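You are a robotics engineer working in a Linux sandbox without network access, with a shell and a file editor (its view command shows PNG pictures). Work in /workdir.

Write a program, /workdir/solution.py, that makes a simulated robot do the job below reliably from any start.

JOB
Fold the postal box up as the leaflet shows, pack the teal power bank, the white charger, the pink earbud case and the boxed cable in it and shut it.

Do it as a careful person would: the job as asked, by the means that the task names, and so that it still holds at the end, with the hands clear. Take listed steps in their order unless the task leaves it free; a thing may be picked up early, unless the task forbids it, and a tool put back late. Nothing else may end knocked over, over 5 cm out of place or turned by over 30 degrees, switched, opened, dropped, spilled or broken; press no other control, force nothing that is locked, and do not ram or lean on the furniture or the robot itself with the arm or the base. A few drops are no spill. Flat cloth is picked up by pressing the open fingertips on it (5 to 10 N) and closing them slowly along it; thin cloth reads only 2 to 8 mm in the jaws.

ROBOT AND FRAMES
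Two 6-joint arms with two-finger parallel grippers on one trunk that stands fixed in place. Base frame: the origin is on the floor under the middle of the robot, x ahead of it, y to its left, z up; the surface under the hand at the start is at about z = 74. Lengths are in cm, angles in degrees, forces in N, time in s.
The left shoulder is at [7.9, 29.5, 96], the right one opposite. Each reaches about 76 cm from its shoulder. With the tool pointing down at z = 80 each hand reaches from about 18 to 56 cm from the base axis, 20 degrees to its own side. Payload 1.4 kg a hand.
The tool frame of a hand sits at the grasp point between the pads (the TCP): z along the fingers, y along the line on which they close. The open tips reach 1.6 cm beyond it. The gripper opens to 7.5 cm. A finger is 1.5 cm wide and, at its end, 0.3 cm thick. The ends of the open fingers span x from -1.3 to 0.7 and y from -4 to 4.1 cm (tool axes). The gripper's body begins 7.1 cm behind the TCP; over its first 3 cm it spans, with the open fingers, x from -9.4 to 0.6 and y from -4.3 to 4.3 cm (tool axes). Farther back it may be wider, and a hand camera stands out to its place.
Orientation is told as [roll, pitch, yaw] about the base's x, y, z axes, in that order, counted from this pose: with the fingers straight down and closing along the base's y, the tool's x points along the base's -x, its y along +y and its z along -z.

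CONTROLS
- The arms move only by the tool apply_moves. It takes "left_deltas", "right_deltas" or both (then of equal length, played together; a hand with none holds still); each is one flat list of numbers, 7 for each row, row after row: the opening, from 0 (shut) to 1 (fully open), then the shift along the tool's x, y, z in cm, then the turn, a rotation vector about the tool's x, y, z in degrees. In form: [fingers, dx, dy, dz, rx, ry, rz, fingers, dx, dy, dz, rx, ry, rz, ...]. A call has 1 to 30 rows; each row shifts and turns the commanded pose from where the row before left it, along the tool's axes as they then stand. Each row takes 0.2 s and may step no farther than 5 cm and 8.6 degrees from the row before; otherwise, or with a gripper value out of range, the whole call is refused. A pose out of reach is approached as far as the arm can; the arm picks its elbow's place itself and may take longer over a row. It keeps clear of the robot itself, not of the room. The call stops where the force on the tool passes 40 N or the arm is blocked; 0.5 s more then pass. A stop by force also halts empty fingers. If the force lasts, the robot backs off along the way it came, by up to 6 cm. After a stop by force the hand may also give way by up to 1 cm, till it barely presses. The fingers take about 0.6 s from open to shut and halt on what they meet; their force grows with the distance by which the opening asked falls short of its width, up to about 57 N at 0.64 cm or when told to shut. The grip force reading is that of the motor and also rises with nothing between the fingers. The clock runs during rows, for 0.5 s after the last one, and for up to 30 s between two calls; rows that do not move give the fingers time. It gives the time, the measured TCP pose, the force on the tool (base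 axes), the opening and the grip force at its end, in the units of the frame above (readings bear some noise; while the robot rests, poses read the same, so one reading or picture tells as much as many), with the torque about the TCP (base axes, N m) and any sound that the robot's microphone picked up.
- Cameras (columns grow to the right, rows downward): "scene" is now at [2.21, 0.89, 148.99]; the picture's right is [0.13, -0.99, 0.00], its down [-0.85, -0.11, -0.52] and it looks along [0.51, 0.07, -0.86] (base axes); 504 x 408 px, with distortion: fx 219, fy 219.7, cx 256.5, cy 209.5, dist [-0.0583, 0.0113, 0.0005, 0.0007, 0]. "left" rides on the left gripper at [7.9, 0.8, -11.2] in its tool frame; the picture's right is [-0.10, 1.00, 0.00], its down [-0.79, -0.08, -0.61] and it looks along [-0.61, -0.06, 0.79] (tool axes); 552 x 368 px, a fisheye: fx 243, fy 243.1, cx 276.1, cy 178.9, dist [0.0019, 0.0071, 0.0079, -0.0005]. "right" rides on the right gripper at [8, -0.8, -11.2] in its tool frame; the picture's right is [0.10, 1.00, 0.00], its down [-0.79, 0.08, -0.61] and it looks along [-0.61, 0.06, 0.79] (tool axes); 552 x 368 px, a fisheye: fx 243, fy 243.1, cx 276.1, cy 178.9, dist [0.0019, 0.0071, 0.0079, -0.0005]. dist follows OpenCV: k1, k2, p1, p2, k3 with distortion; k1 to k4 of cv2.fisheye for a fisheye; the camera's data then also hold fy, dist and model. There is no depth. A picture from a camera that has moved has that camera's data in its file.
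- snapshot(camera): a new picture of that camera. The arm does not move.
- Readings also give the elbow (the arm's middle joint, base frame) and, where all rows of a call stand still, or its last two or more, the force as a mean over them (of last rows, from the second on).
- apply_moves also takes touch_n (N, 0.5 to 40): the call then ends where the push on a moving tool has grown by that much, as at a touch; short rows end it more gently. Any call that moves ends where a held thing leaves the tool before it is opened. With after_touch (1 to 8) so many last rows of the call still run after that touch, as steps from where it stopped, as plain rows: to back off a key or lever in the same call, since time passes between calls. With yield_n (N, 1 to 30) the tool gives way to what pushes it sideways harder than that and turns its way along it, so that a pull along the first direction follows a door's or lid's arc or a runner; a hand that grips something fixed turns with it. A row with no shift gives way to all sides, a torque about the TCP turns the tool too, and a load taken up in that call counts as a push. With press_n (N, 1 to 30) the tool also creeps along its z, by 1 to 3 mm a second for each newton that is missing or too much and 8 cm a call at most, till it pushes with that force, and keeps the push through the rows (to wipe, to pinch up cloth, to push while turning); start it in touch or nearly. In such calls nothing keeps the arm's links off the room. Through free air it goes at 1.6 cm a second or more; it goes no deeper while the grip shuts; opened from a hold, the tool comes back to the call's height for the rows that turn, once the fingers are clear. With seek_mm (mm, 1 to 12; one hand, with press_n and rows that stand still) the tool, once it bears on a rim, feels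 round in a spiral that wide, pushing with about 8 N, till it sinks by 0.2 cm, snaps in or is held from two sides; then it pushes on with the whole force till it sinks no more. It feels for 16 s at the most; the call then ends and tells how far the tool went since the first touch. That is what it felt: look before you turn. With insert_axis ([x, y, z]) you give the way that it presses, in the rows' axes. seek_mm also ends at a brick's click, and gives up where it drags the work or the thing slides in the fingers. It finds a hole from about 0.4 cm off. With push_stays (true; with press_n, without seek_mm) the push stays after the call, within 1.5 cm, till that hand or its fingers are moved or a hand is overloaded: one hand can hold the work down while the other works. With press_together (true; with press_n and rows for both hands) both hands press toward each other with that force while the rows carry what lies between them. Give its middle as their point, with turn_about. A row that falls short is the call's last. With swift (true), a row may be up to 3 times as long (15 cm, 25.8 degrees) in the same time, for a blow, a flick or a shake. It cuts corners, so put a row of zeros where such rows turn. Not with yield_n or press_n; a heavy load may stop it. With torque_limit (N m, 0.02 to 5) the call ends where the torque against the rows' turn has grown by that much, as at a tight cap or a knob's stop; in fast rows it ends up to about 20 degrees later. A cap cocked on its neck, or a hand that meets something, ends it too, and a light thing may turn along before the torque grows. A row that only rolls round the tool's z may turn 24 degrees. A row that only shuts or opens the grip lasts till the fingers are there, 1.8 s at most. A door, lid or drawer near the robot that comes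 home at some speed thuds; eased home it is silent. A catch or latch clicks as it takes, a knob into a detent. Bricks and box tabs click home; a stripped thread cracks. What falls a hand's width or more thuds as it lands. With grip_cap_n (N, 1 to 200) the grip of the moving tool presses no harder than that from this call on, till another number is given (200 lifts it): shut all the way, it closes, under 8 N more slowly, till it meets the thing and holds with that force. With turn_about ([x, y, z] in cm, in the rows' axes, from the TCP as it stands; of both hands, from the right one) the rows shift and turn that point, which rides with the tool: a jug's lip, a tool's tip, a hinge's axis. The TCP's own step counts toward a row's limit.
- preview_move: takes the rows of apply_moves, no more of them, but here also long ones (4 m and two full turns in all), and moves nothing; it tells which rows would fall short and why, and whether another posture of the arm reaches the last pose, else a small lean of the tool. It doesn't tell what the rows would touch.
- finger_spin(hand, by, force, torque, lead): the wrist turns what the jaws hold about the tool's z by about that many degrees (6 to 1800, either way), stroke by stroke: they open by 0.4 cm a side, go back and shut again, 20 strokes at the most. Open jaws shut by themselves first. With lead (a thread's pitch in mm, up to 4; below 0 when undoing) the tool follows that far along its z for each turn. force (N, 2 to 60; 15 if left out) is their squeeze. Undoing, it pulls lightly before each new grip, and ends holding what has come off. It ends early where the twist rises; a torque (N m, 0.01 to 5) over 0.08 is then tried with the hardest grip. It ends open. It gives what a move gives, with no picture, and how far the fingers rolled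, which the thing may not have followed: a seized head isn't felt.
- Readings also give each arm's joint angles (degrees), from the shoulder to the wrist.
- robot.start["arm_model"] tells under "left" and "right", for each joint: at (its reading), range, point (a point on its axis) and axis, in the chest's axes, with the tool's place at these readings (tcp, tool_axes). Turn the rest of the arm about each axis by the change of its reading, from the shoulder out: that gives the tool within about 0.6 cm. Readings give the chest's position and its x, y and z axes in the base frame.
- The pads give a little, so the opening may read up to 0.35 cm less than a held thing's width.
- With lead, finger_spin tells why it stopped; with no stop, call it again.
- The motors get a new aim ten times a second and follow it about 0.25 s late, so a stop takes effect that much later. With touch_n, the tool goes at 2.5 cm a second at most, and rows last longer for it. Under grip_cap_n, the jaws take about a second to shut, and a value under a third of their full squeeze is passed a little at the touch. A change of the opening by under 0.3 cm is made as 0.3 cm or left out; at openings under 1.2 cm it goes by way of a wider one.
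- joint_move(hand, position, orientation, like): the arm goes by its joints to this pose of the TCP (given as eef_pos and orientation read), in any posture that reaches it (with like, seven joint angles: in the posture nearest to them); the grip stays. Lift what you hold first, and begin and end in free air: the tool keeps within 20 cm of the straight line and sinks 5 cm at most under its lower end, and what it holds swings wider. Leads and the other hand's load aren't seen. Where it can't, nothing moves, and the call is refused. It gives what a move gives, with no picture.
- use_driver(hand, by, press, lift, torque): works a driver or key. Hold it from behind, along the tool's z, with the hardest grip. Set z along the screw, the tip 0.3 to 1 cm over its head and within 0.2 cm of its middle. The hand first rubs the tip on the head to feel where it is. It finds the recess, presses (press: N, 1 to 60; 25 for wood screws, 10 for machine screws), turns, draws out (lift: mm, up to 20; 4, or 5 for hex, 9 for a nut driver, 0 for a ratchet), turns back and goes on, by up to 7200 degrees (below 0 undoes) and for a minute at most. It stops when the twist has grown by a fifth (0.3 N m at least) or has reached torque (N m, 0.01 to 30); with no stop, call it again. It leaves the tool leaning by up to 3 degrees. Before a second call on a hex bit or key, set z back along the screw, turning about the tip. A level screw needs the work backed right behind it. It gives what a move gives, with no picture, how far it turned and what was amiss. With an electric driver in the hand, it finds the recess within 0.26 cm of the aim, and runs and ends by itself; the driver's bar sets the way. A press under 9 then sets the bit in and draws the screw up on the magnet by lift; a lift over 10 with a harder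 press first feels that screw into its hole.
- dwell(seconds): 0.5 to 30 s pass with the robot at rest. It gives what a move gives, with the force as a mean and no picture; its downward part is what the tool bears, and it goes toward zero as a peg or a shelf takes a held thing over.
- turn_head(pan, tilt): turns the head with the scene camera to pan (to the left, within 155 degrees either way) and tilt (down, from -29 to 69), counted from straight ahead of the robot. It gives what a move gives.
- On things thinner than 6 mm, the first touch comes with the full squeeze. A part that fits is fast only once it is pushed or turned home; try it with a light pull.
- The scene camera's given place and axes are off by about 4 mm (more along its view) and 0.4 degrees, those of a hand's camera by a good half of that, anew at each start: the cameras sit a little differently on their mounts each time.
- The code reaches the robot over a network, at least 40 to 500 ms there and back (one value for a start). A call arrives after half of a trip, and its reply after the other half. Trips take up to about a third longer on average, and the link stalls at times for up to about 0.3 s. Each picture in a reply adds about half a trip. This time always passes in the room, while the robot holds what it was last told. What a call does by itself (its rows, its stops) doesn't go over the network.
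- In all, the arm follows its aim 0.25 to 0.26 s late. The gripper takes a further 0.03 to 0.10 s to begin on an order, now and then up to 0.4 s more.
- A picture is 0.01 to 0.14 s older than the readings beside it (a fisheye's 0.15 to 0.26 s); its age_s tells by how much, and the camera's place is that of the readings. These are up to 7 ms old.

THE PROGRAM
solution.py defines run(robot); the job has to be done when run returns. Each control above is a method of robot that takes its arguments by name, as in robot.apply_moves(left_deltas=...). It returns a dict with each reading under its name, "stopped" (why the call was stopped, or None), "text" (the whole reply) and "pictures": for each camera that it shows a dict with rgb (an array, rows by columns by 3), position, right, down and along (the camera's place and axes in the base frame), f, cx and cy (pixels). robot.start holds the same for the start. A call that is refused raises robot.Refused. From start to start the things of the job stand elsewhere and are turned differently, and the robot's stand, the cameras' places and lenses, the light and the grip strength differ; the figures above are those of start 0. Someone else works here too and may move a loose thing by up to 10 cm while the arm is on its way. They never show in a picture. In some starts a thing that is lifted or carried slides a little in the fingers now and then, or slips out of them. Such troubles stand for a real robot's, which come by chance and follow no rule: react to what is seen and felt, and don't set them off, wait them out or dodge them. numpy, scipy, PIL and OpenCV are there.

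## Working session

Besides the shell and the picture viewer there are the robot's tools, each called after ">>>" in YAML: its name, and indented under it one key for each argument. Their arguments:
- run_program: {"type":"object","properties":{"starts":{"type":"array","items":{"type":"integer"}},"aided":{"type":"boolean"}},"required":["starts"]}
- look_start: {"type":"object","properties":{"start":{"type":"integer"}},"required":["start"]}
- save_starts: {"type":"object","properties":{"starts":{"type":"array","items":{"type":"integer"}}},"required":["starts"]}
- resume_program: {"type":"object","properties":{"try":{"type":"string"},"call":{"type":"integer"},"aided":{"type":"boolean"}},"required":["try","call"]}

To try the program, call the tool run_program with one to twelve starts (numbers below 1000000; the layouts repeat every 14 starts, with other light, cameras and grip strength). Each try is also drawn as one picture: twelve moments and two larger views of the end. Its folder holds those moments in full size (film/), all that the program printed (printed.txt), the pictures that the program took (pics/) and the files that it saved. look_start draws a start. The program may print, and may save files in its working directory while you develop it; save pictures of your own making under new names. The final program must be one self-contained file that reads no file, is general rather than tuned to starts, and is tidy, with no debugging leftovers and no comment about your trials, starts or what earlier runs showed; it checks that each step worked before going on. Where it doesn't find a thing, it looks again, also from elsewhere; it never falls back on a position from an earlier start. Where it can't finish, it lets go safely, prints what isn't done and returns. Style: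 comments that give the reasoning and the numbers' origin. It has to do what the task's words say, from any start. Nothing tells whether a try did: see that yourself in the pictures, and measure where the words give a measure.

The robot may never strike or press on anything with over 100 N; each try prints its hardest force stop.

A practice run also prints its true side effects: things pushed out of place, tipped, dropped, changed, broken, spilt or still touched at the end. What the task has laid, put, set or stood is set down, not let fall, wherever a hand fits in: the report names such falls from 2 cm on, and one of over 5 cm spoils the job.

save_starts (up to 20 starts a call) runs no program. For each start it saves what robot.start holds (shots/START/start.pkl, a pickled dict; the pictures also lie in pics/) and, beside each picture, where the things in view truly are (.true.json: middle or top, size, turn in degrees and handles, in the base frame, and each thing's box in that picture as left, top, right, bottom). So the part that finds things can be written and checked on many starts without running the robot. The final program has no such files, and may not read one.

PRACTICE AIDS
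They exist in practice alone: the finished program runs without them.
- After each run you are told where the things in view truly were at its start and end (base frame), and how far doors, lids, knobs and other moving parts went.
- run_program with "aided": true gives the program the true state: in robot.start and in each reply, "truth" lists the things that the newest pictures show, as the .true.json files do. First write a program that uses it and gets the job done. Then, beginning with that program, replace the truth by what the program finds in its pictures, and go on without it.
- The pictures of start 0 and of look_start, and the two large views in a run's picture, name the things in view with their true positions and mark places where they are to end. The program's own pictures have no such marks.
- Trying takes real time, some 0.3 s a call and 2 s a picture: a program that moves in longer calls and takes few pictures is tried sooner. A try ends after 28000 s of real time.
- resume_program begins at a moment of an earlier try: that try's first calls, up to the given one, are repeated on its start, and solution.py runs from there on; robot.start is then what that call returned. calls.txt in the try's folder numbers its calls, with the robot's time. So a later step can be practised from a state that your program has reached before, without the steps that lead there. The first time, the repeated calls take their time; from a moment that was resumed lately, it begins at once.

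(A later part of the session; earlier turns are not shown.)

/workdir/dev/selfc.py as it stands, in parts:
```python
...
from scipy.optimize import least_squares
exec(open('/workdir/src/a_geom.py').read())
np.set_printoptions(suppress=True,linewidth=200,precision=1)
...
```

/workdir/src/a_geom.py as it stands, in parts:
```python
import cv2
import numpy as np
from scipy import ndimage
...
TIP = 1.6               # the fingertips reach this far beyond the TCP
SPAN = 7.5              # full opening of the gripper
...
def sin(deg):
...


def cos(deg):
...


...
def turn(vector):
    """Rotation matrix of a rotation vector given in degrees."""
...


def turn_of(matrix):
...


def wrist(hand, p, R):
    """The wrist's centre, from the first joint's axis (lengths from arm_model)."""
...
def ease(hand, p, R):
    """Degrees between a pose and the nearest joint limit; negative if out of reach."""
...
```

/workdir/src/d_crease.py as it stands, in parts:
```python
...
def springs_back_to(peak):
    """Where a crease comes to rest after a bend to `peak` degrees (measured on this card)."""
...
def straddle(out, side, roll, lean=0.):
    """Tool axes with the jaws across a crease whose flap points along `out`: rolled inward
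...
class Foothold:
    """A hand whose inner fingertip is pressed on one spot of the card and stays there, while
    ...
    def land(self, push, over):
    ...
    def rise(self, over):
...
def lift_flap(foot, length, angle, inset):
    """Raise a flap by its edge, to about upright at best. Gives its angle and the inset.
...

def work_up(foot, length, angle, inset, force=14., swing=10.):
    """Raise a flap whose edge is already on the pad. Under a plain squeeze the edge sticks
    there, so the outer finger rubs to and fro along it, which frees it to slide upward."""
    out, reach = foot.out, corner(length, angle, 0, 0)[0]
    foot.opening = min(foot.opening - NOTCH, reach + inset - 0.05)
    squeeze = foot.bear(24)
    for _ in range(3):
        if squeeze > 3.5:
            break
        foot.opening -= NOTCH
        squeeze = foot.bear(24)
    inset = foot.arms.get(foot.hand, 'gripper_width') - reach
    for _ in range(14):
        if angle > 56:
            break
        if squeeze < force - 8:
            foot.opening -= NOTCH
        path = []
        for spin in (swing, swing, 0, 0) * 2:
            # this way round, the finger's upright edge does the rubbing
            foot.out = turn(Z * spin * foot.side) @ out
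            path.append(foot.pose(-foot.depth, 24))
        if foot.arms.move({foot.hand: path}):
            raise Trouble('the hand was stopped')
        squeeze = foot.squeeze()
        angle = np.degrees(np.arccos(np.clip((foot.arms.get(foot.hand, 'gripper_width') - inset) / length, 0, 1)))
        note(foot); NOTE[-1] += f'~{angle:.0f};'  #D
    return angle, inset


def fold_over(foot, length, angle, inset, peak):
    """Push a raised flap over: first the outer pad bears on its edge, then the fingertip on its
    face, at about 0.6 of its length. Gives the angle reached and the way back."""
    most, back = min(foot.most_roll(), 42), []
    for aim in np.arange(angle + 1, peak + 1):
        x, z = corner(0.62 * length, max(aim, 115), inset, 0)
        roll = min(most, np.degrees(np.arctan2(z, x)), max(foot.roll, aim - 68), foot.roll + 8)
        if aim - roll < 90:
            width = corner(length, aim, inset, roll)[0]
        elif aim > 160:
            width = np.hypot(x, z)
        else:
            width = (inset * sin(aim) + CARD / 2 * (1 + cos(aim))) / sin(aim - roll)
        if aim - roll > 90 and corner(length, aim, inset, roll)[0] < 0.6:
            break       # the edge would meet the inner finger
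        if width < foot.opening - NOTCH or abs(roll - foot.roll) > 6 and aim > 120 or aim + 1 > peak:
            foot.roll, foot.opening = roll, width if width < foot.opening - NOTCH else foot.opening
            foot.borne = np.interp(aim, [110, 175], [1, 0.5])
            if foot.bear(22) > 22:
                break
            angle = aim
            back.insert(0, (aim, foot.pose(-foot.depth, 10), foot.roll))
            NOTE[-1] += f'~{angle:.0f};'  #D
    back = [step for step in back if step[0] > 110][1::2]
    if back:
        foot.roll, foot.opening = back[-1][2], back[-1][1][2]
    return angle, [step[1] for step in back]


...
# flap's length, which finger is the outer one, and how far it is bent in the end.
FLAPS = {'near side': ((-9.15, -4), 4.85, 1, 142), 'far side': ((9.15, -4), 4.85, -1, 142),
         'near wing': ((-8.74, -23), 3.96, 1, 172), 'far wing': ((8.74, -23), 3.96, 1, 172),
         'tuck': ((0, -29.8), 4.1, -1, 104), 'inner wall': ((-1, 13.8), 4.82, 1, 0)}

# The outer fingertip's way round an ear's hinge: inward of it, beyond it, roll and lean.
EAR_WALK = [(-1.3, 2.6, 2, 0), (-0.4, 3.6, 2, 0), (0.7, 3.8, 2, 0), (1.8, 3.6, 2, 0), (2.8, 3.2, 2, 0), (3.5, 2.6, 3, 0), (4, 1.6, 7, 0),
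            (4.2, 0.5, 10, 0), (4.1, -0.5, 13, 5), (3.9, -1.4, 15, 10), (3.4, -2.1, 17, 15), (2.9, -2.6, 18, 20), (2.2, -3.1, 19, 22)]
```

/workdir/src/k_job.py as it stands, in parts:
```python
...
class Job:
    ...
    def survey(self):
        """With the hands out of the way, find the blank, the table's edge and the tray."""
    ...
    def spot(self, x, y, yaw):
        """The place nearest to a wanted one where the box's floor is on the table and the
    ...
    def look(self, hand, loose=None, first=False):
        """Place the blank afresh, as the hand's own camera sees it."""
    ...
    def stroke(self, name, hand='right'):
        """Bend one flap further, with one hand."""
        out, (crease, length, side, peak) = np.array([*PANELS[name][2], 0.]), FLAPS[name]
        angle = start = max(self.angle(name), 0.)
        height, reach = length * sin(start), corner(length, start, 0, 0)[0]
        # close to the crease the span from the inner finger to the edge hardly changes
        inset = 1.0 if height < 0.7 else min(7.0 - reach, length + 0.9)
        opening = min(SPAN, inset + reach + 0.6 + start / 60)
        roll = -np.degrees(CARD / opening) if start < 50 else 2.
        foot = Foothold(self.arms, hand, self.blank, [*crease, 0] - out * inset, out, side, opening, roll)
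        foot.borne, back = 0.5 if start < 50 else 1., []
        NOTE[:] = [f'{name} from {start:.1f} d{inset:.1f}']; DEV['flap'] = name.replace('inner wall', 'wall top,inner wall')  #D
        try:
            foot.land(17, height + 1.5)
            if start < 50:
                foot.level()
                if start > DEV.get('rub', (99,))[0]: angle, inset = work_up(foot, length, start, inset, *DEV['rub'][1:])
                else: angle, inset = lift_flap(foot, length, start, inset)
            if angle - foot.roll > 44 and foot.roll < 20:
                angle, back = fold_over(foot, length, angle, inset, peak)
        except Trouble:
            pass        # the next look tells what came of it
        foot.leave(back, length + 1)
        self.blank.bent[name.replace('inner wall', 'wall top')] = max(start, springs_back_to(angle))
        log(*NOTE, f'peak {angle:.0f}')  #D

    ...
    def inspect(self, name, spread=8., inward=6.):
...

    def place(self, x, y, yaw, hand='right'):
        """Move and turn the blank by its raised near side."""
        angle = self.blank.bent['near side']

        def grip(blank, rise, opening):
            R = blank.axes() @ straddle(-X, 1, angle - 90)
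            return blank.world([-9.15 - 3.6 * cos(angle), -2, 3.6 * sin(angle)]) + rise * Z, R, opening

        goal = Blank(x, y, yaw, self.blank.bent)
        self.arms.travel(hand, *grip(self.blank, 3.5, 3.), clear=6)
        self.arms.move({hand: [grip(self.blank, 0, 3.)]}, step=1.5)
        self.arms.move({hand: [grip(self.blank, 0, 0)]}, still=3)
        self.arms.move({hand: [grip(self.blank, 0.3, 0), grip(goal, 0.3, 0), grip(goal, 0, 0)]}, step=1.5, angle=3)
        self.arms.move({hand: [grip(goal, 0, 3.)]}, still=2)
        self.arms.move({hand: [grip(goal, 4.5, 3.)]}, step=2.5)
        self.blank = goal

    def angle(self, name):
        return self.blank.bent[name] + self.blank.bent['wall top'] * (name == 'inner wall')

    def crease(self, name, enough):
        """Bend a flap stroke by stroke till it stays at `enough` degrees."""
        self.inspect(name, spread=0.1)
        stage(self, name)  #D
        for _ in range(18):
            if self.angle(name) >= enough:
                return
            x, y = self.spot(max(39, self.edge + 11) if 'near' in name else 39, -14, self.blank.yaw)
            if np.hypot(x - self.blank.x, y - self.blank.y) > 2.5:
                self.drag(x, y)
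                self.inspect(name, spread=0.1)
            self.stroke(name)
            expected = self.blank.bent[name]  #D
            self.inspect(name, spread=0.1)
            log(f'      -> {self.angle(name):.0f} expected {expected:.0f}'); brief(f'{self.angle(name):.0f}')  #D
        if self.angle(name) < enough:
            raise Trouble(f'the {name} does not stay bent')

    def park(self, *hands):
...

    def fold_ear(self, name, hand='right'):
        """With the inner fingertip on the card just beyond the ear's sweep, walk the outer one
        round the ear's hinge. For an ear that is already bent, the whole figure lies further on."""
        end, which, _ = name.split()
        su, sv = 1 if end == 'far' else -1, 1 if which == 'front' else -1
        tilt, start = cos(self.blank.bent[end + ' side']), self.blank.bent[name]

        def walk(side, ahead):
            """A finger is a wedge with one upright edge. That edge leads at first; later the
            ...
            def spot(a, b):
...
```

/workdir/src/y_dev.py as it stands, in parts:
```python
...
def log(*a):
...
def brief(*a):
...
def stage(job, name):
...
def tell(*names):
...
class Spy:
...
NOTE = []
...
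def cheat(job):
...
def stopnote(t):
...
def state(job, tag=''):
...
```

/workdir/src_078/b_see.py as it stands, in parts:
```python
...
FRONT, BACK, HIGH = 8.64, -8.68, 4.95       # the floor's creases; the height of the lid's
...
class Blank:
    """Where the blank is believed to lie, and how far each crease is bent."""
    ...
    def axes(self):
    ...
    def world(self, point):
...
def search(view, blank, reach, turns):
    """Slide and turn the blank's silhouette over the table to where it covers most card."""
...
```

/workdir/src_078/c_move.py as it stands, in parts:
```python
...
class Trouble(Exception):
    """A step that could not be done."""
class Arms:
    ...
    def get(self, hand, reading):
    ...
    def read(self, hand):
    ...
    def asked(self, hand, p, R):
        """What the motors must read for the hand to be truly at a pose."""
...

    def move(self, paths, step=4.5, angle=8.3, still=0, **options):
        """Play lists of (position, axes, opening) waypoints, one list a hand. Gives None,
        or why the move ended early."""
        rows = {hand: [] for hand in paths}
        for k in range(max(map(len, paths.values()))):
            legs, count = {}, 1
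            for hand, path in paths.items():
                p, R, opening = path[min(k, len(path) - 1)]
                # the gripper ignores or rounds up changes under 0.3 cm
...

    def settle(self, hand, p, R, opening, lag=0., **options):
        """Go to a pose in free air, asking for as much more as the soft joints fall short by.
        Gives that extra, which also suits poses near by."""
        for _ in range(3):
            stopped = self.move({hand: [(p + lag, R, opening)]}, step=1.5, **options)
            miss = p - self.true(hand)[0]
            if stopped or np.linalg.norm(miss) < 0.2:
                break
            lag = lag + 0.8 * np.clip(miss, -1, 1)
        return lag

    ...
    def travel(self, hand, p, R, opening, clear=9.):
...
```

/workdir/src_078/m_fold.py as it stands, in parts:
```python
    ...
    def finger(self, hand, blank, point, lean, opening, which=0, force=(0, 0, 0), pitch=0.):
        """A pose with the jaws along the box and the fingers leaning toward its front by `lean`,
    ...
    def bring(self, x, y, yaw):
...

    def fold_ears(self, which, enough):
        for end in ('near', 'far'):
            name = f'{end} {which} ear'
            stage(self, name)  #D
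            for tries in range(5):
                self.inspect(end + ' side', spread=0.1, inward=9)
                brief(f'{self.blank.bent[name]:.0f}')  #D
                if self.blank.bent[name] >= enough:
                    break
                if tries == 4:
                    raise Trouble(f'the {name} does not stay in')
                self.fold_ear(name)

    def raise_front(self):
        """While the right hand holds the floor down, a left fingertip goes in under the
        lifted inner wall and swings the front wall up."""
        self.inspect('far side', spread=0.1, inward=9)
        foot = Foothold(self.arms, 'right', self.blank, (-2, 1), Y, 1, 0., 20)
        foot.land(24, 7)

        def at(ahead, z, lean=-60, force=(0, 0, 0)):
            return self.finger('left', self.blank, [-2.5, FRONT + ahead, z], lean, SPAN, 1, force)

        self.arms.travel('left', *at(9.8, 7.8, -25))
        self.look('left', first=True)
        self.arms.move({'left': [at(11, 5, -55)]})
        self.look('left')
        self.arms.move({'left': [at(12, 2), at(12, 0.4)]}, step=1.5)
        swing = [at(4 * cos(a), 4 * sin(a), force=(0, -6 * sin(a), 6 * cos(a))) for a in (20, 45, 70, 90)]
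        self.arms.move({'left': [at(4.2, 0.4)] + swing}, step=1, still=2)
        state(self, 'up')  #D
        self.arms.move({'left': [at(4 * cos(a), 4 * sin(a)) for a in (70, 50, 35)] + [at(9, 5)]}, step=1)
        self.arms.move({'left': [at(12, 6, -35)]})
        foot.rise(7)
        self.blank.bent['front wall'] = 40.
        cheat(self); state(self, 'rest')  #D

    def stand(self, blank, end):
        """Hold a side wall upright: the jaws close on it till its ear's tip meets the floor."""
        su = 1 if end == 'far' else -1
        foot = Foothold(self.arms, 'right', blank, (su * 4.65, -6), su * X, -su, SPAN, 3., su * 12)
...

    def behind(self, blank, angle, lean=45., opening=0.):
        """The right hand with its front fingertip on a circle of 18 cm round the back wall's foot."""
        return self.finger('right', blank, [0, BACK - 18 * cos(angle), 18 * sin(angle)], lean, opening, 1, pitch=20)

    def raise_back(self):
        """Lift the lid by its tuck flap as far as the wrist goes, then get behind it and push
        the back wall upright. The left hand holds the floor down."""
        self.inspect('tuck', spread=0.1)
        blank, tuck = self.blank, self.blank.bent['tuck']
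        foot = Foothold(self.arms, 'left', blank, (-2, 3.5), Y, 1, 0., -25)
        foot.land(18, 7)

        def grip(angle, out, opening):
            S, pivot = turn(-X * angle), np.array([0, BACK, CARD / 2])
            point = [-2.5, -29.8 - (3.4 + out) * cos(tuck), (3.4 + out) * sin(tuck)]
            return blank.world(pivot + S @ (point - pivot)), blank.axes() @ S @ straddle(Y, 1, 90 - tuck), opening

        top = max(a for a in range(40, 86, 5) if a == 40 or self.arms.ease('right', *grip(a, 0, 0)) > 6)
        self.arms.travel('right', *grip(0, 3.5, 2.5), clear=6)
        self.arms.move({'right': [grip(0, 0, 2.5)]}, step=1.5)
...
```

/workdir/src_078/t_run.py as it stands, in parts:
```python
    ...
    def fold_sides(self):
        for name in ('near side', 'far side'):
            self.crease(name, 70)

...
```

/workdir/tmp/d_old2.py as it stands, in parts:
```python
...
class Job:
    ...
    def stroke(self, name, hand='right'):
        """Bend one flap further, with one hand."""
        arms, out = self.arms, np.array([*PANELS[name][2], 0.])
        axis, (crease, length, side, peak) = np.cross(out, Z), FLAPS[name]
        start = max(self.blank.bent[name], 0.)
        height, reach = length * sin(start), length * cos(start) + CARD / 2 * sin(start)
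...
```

```bash
cd /workdir && cat dev/off.py && cat > tmp/ear.py <<'E'
exec(open('/workdir/dev/off.py').read())
def grip(blank, su, sv, e, side, lean, r=3.3):
    along = np.array([-su*sin(e), sv*cos(e), 0])
    normal = np.cross(along, Z)
    R = blank.axes() @ turn(normal*lean) @ straddle(normal, side, 0)
    tip = blank.world(np.array([su*9.15, sv*8.31, 2.8]) + r*along)
    return tip - TIP*R[:,2], R
for pos in [(39,-17,-5),(39,-13,-5),(39,-20,0),(36,-15,0),(39,-17,-20),(39,-10,0)]:
    b = Blank(*pos)
    for su,sv in ((-1,1),(1,1),(-1,-1),(1,-1)):
        out=[]
        for side in (1,-1):
            for lean in (-20,-10,0,10,20):
                es=[ease('right',*grip(b,su,sv,e,side,lean)) for e in range(0,161,10)]
                p,R=grip(b,su,sv,0,side,lean); e0=ease('right',p+3*Z,R)
                out.append((round(min(min(es),e0)),side,lean, round(min(wrist('right',*grip(b,su,sv,e,side,lean))[0]+6 for e in range(0,161,10)))))
        print(pos,su,sv,sorted(out)[::-1][:4])
E
python tmp/ear.py
```

```text
import glob
exec(''.join(open(f).read() for f in sorted(glob.glob('/workdir/src/*.py'))))
np.set_printoptions(suppress=True,precision=1,linewidth=200,legacy='1.25')
def fake(B):
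    job=Job.__new__(Job); a=Arms.__new__(Arms); job.arms=a; job.blank=B
    a.skew={h:np.zeros(3) for h in SHOULDER}; a.slip={h:np.zeros(3) for h in SHOULDER}; return job
(39, -17, -5) -1 1 [(20, -1, -10, 32), (14, -1, 0, 31), (12, -1, -20, 32), (8, -1, 10, 31)]
(39, -17, -5) 1 1 [(2, 1, 10, 48), (-1, 1, 0, 49), (-5, 1, -10, 47), (-10, 1, -20, 43)]
(39, -17, -5) -1 -1 [(31, -1, -10, 28), (30, -1, -20, 28), (28, -1, 0, 28), (20, -1, 10, 29)]
(39, -17, -5) 1 -1 [(37, 1, 0, 47), (35, 1, -10, 45), (30, 1, -20, 42), (24, 1, 10, 48)]
(39, -13, -5) -1 1 [(13, -1, -10, 32), (8, -1, 0, 31), (2, -1, 10, 31), (2, -1, -20, 32)]
(39, -13, -5) 1 1 [(-6, 1, 0, 49), (-7, 1, 10, 48), (-8, 1, -20, 43), (-9, 1, -10, 47)]
(39, -13, -5) -1 -1 [(28, -1, -20, 28), (26, -1, -10, 28), (18, -1, 0, 28), (10, -1, 10, 29)]
(39, -13, -5) 1 -1 [(34, 1, 0, 47), (29, 1, -10, 45), (25, 1, -20, 42), (23, 1, 10, 48)]
(39, -20, 0) -1 1 [(32, -1, -10, 30), (25, -1, 0, 30), (19, -1, 10, 30), (19, -1, -20, 30)]
(39, -20, 0) 1 1 [(9, 1, 10, 48), (6, 1, 0, 48), (2, 1, -10, 46), (-3, 1, -20, 43)]
(39, -20, 0) -1 -1 [(38, -1, -10, 30), (35, -1, 0, 30), (34, -1, 10, 30), (30, -1, -20, 30)]
(39, -20, 0) 1 -1 [(32, 1, 0, 48), (27, 1, -10, 46), (23, 1, 10, 48), (23, 1, -20, 43)]
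(36, -15, 0) -1 1 [(20, -1, -10, 27), (16, -1, -20, 27), (14, -1, 0, 27), (7, -1, 10, 27)]
(36, -15, 0) 1 1 [(2, 1, 10, 45), (-2, 1, 0, 45), (-5, 1, -10, 43), (-8, 1, 20, 45)]
(36, -15, 0) -1 -1 [(30, -1, -20, 27), (27, -1, 0, 27), (27, -1, -10, 27), (22, -1, 10, 27)]
(36, -15, 0) 1 -1 [(39, 1, 0, 45), (35, 1, -10, 43), (30, 1, -20, 40), (28, 1, 10, 45)]
(39, -17, -20) -1 1 [(2, -1, -10, 33), (0, -1, -20, 33), (-3, -1, 0, 33), (-8, -1, 10, 33)]
(39, -17, -20) 1 1 [(-10, 1, 10, 49), (-11, 1, -20, 45), (-13, 1, 0, 50), (-16, 1, -10, 48)]
(39, -17, -20) -1 -1 [(17, -1, -20, 23), (14, -1, -10, 24), (5, -1, 0, 25), (-4, -1, 10, 26)]
(39, -17, -20) 1 -1 [(30, 1, 10, 45), (27, 1, 0, 45), (22, 1, -10, 43), (16, 1, -20, 39)]
(39, -10, 0) -1 1 [(14, -1, -10, 30), (9, -1, 0, 30), (4, -1, 10, 30), (-2, -1, 20, 30)]
(39, -10, 0) 1 1 [(-5, 1, 0, 48), (-8, 1, -10, 46), (-14, 1, 10, 48), (-14, 1, -20, 43)]
(39, -10, 0) -1 -1 [(26, -1, -10, 30), (26, -1, -20, 30), (19, -1, 0, 30), (11, -1, 10, 30)]
(39, -10, 0) 1 -1 [(33, 1, 0, 48), (30, 1, -10, 46), (25, 1, -20, 43), (19, 1, 10, 48)]
```

```bash
cd /workdir && python - <<'E'
import re
p='src/c_move.py'; s=open(p).read()
old=s[s.index("    def move(self, paths"):s.index("    def settle(")]
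new='''    def move(self, paths, step=4.5, angle=8.3, still=0, holding=False, **options):
        """Play lists of (position, axes, opening) waypoints, one list a hand. Gives None,
        or why the move ended early. Unless the hand is `holding` something, the robot's
        notice that a thing has left the jaws is no reason to end: flaps do that."""
        rows, legs_of_rows = {hand: [] for hand in paths}, []
        for k in range(max(map(len, paths.values()))):
            legs, count = {}, 1
            for hand, path in paths.items():
                p, R, opening = path[min(k, len(path) - 1)]
                # the gripper ignores or rounds up changes under 0.3 cm
                if opening is not None and (abs(opening - self.opening[hand]) > 0.305 or opening == 0):
                    self.opening[hand] = float(np.clip(opening, 0, SPAN))
                p, R = self.asked(hand, p, R)
                legs[hand] = p - self.aimed[hand][0], turn_of(self.aimed[hand][1].T @ R)
                count = max(count, int(np.ceil(np.linalg.norm(legs[hand][0]) / step - 1e-6)),
                            int(np.ceil(np.linalg.norm(legs[hand][1]) / angle - 1e-6)))
            legs_of_rows += [k] * count
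            for hand, (shift, spin) in legs.items():
                for _ in range(count):
                    p, R = self.aimed[hand]
                    rows[hand].append([self.opening[hand] / SPAN, *(R.T @ shift / count), *(spin / count)])
                    self.aimed[hand] = p + shift / count, R @ turn(spin / count)
        for hand in paths:
            rows[hand] += [[self.opening[hand] / SPAN, 0, 0, 0, 0, 0, 0]] * still
        for first in range(0, len(rows[hand]), 30):
            deltas = {hand + '_deltas': [float(x) for row in rows[hand][first:first + 30] for x in row] for hand in rows}
            self.reply.update(self.robot.apply_moves(**deltas, **options))
            self.clicks += sum(line.count('click') for line in self.reply['text'].split('\\n') if 'heard' in line)
            short = [line for line in self.reply['text'].split('\\n') if 'out of reach' in line]
            why = self.reply['stopped'] or (short[0] if short else None)
            if why:
                # the robot now counts its rows from where the hands have got to
                for hand in paths:
                    self.aimed[hand] = self.read(hand)
                if 'left the tool' in why and not holding:
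                    row = re.search(r'row (\\d+)', why)
                    k = legs_of_rows[min(first + int(row[1]) - 1, len(legs_of_rows) - 1) if row else -1]
                    return self.move({hand: path[min(k, len(path) - 1):] for hand, path in paths.items()},
                                     step, angle, still, True, **options)
                stopnote(why)  #D
                return why
        return None

'''
open(p,'w').write(s.replace(old,new))
p='src/a_geom.py'; s=open(p).read()
open(p,'w').write(s.replace("import cv2\n","import re\n\nimport cv2\n",1))

p='src/d_crease.py'; s=open(p).read()
s=s.replace(s[s.index("def work_up("):s.index("def fold_over(")],'')
s=s.replace("4.85, 1, 142)","4.85, 1, 168)").replace("4.85, -1, 142)","4.85, -1, 168)")
s=s.replace(", 'inner wall': ((-1, 13.8), 4.82, 1, 0)}","}")
s=s[:s.index("\n# The outer fingertip's way round")]
open(p,'w').write(s)

p='src/k_job.py'; s=open(p).read()
s=s.replace("""                if start > DEV.get('rub', (99,))[0]: angle, inset = work_up(foot, length, start, inset, *DEV['rub'][1:])
                else: angle, inset = lift_flap(foot, length, start, inset)
""","""                angle, inset = lift_flap(foot, length, start, inset)
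""")
s=s.replace("max(self.angle(name), 0.)","max(self.blank.bent[name], 0.)").replace("name.replace('inner wall', 'wall top,inner wall')","name").replace("name.replace('inner wall', 'wall top')","name")
s=s.replace(s[s.index("    def angle(self"):s.index("    def crease(")],'').replace("self.angle(name)","self.blank.bent[name]")
s=s.replace("max(39, self.edge + 11) if 'near' in name else 39, -14","max(39, self.edge + 16) if 'near' in name else 38, -15")
old=s[s.index("    def place("):s.index("    def crease(")]
new='''    def place(self, x, y, yaw, lift=0.3, meanwhile=None):
        """Move and turn the blank by its raised near side."""
        angle = self.blank.bent['near side']

        def grip(blank, rise, opening):
            R = blank.axes() @ straddle(-X, 1, angle - 90)
            return blank.world([-9.15 - 3.6 * cos(angle), -2, 3.6 * sin(angle)]) + rise * Z, R, opening

        start, self.blank = self.blank, Blank(x, y, yaw, self.blank.bent)
        self.arms.travel('right', *grip(start, 3.5, 3.), clear=6.5)
        self.arms.move({'right': [grip(start, 0, 3.)]}, step=1.5)
        self.arms.move({'right': [grip(start, 0, 0)]}, still=3)
        self.arms.move({'right': [grip(start, lift, 0), grip(self.blank, lift, 0)]}, step=1.5, angle=3)
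        if meanwhile:
            meanwhile()
        self.arms.move({'right': [grip(self.blank, 0, 0)]}, step=1.5)
        self.arms.move({'right': [grip(self.blank, 0, 3.)]}, still=2)
        self.arms.move({'right': [grip(self.blank, 4.5, 3.)]}, step=2.5)

    def hold(self, hand, spot, roll, push=20):
        """Press the card on the table with shut fingers that lean toward the lid by `roll`."""
        NOTE[:] = ['hold']; DEV['flap'] = 'floor'  #D
        foot = Foothold(self.arms, hand, self.blank, spot, Y, 1, 0., roll)
        foot.land(push, 7)
        return foot

'''
s=s.replace(old,new)
old=s[s.index("    def fold_ear("):]
new='''    def fold_ear(self, name):
        """Pinch an ear from above and twist it round its hinge; the left hand holds the blank."""
        end, which, _ = name.split()
        su, sv = 1 if end == 'far' else -1, 1 if which == 'front' else -1
        start, peak = self.blank.bent[name], 153
        wall = np.array([su * cos(self.blank.bent[end + ' side']), 0, sin(self.blank.bent[end + ' side'])])

        def grip(angle, side, lean, up=Z, rise=0., opening=0.):
            along = np.array([-su * sin(angle), sv * cos(angle), 0])
            across = np.cross(along, Z)
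            R = self.blank.axes() @ turn(across * lean) @ straddle(across, side, 0)
            # a finger widens on one side: where that side faces the hinge, grip further out
            tip = [su * 9.15, sv * 8.31, 0] + (4.2 + 0.4 * side) * along + 2.9 * up + rise * Z
            return self.blank.world(tip) - TIP * R[:, 2], R, opening

        def room(way):
            return min(12, *(self.arms.ease('right', *grip(a, *way)) for a in np.linspace(start, peak, 9))) - abs(way[1] + 4) / 10

        way = max(((side, lean) for side in (1, -1) for lean in (-20, -10, 0, 10)), key=room)
        log(name, way, round(room(way)))  #D
        self.arms.travel('right', *grip(start, *way, wall, 4, 3.), clear=7)
        foot = self.hold('left', *(((-su * 6, 16.5), -50) if sv > 0 else ((0, 4), -25)))
        lag = self.arms.settle('right', *grip(start, *way, wall, 3, 3.))
        p, R, _ = grip(start, *way, wall)
        self.arms.move({'right': [(p + lag, R, 3.)]}, step=1.5)
        self.arms.move({'right': [(p + lag, R, 0)]}, still=3)
        rest = springs_back_to(peak)
        self.arms.move({'right': [grip(a, *way) for a in np.linspace(start, peak, 20)[1:]]}, still=2)
        cheat(self); log('  peak', tell(name, end + ' side'), self.arms.get('right', 'ft_force').round())  #D
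        self.arms.move({'right': [grip(a, *way) for a in np.linspace(peak, rest, 10)[1:]]})
        self.arms.move({'right': [grip(rest, *way, opening=3.)]}, still=2)
        self.arms.move({'right': [grip(rest, *way, rise=4.5, opening=3.)]}, step=2.5)
        foot.rise(7)
        self.blank.bent[name] = rest
'''
s=s.replace(old,new)
open(p,'w').write(s)

p='src/m_fold.py'; s=open(p).read()
old=s[s.index("    def fold_ears("):s.index("    def behind(")]
new='''    def fold_ears(self, which, enough):
        for end in ('near', 'far'):
            name = f'{end} {which} ear'
            stage(self, name)  #D
            for tries in range(4):
                self.inspect(end + ' side', spread=0.1, inward=9)
                brief(tell(name, end + ' side'))  #D
                if self.blank.bent[name] >= enough:
                    break
                if tries == 3:
                    raise Trouble(f'the {name} does not stay in')
                self.fold_ear(name)

    def roll_front(self):
        """The right hand sets the flat front wall down on the left fingertips and then holds the
        floor. The left hand swings the wall up, rolls its inner half over the ears, pinches the
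        two halves together and presses the tabs into the floor."""
        def at(ahead, z, lean, opening, press=0):
            return self.finger('left', self.blank, [-2.5, FRONT + ahead, z], -lean, opening, -1, (0, 0, -press))

        def slip_under():
            self.arms.travel('left', *at(12.5, 7, 50, 0), clear=7)
            lag = self.arms.settle('left', *at(12, 2.4, 60, 0))
            p, R, _ = at(7.2, 1.4, 60, 0)
            self.arms.move({'left': [(p + lag, R, 0)]}, step=1)
            state(self, 'under')  #D

        self.arms.travel('left', *at(7, 10, 30, SPAN))
        self.look('left', first=True)
        self.arms.shift('left', 12 * Y)
        self.inspect('near side', spread=0.1)
        self.place(*self.spot(39, -11, -4), -4, 4.5, slip_under)
        self.inspect('near side', spread=0.1, inward=9)
        foot = self.hold('right', (-2, -1), 22, 24)
        state(self, 'held')  #D
        self.arms.move({'left': [at(7.2 * cos(a), 7.2 * sin(a), lean, 0) for a, lean in ((25, 60), (40, 55), (55, 50), (70, 45))]}, step=1)
        self.arms.move({'left': [at(1.2, 7.1, 45, 4)]}, step=1, still=2)
        state(self, 'up')  #D
        self.arms.move({'left': [at(0.5, 7.2, 45, 4), at(-1.7, 7.2, 45, 4), at(-2.6, 6.5, 45, 4), at(-3, 5.9, 40, 4)]}, step=0.7)
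        state(self, 'over')  #D
        for step in ((-3, 5.2, 27, 3.8), (-3.1, 4.2, 15, 3.5), (-3.1, 3.2, 5, 3.5), (-3.1, 2, 2, 3.5), (-3.1, 1.2, 2, 3.5)):
            self.arms.move({'left': [at(*step, 8)]}, step=1)
            state(self, step[:2])  #D
        self.arms.clicks = 0
        for opening in (2.4, 1.8, 1.3, 0.6):
            self.arms.move({'left': [at(min(0.2 - opening, -0.7), 1.1, 2, opening)]}, step=1, still=2)
            state(self, opening)  #D
        self.arms.move({'left': [at(-0.7, 1.1, 2, 0.6), at(-0.7, 0.5, 2, 0.6, 22)]}, step=0.4, still=2)
        state(self, 'down')  #D
        self.arms.move({'left': [at(-1.9, 0.9, 2, 3)]}, still=3)
        self.arms.move({'left': [at(-1.9, 7, 5, 3)]}, step=1.5)
        for ahead in (-0.7, -1.1, -0.3):
            if self.arms.clicks:
                break
            self.arms.move({'left': [at(ahead, 6.5, 5, 0)]}, still=3)
            self.arms.move({'left': [at(ahead, 5, 5, 0, 12), at(ahead, 7, 5, 0)]}, step=0.5)
            state(self, 'press')  #D
        self.arms.move({'left': [at(6, 10, 35, SPAN)]})
        foot.rise(7)
        cheat(self); state(self, 'free')  #D

    def fold_front(self):
        self.bring(38, -19, 6)
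        self.fold_ears('front', 70)
        stage(self, 'front')  #D
        self.roll_front()
        brief(tell('front wall', 'wall top', 'inner wall'), 'clicks', self.arms.clicks)  #D
        self.park('left')
        if self.blank.bent['front wall'] < 84:
            raise Trouble('the front wall does not lock')

'''
s=s.replace(old,new)
s=s.replace("""        foot = Foothold(self.arms, 'left', blank, (-2, 3.5), Y, 1, 0., -25)
        foot.land(18, 7)
""","""        foot = self.hold('left', (-2, 3.5), -25, 18)
""")
open(p,'w').write(s)
p='src/t_run.py'; s=open(p).read()
open(p,'w').write(s.replace("self.crease(name, 70)","self.crease(name, 87)"))
E
cat > tmp/e.py <<'E'
def run(robot):
    DEV.update(loud=False, steps=False, quiet=False, maxstops=6)
    job = Job(Spy(robot))
    try:
        job.survey(); brief(f'edge {job.edge}')
        job.fold_sides(); job.fold_front()
    except Trouble as e:
        brief('TROUBLE', e)
E
./mk.sh tmp/e.py
```

```text
(no output)
```

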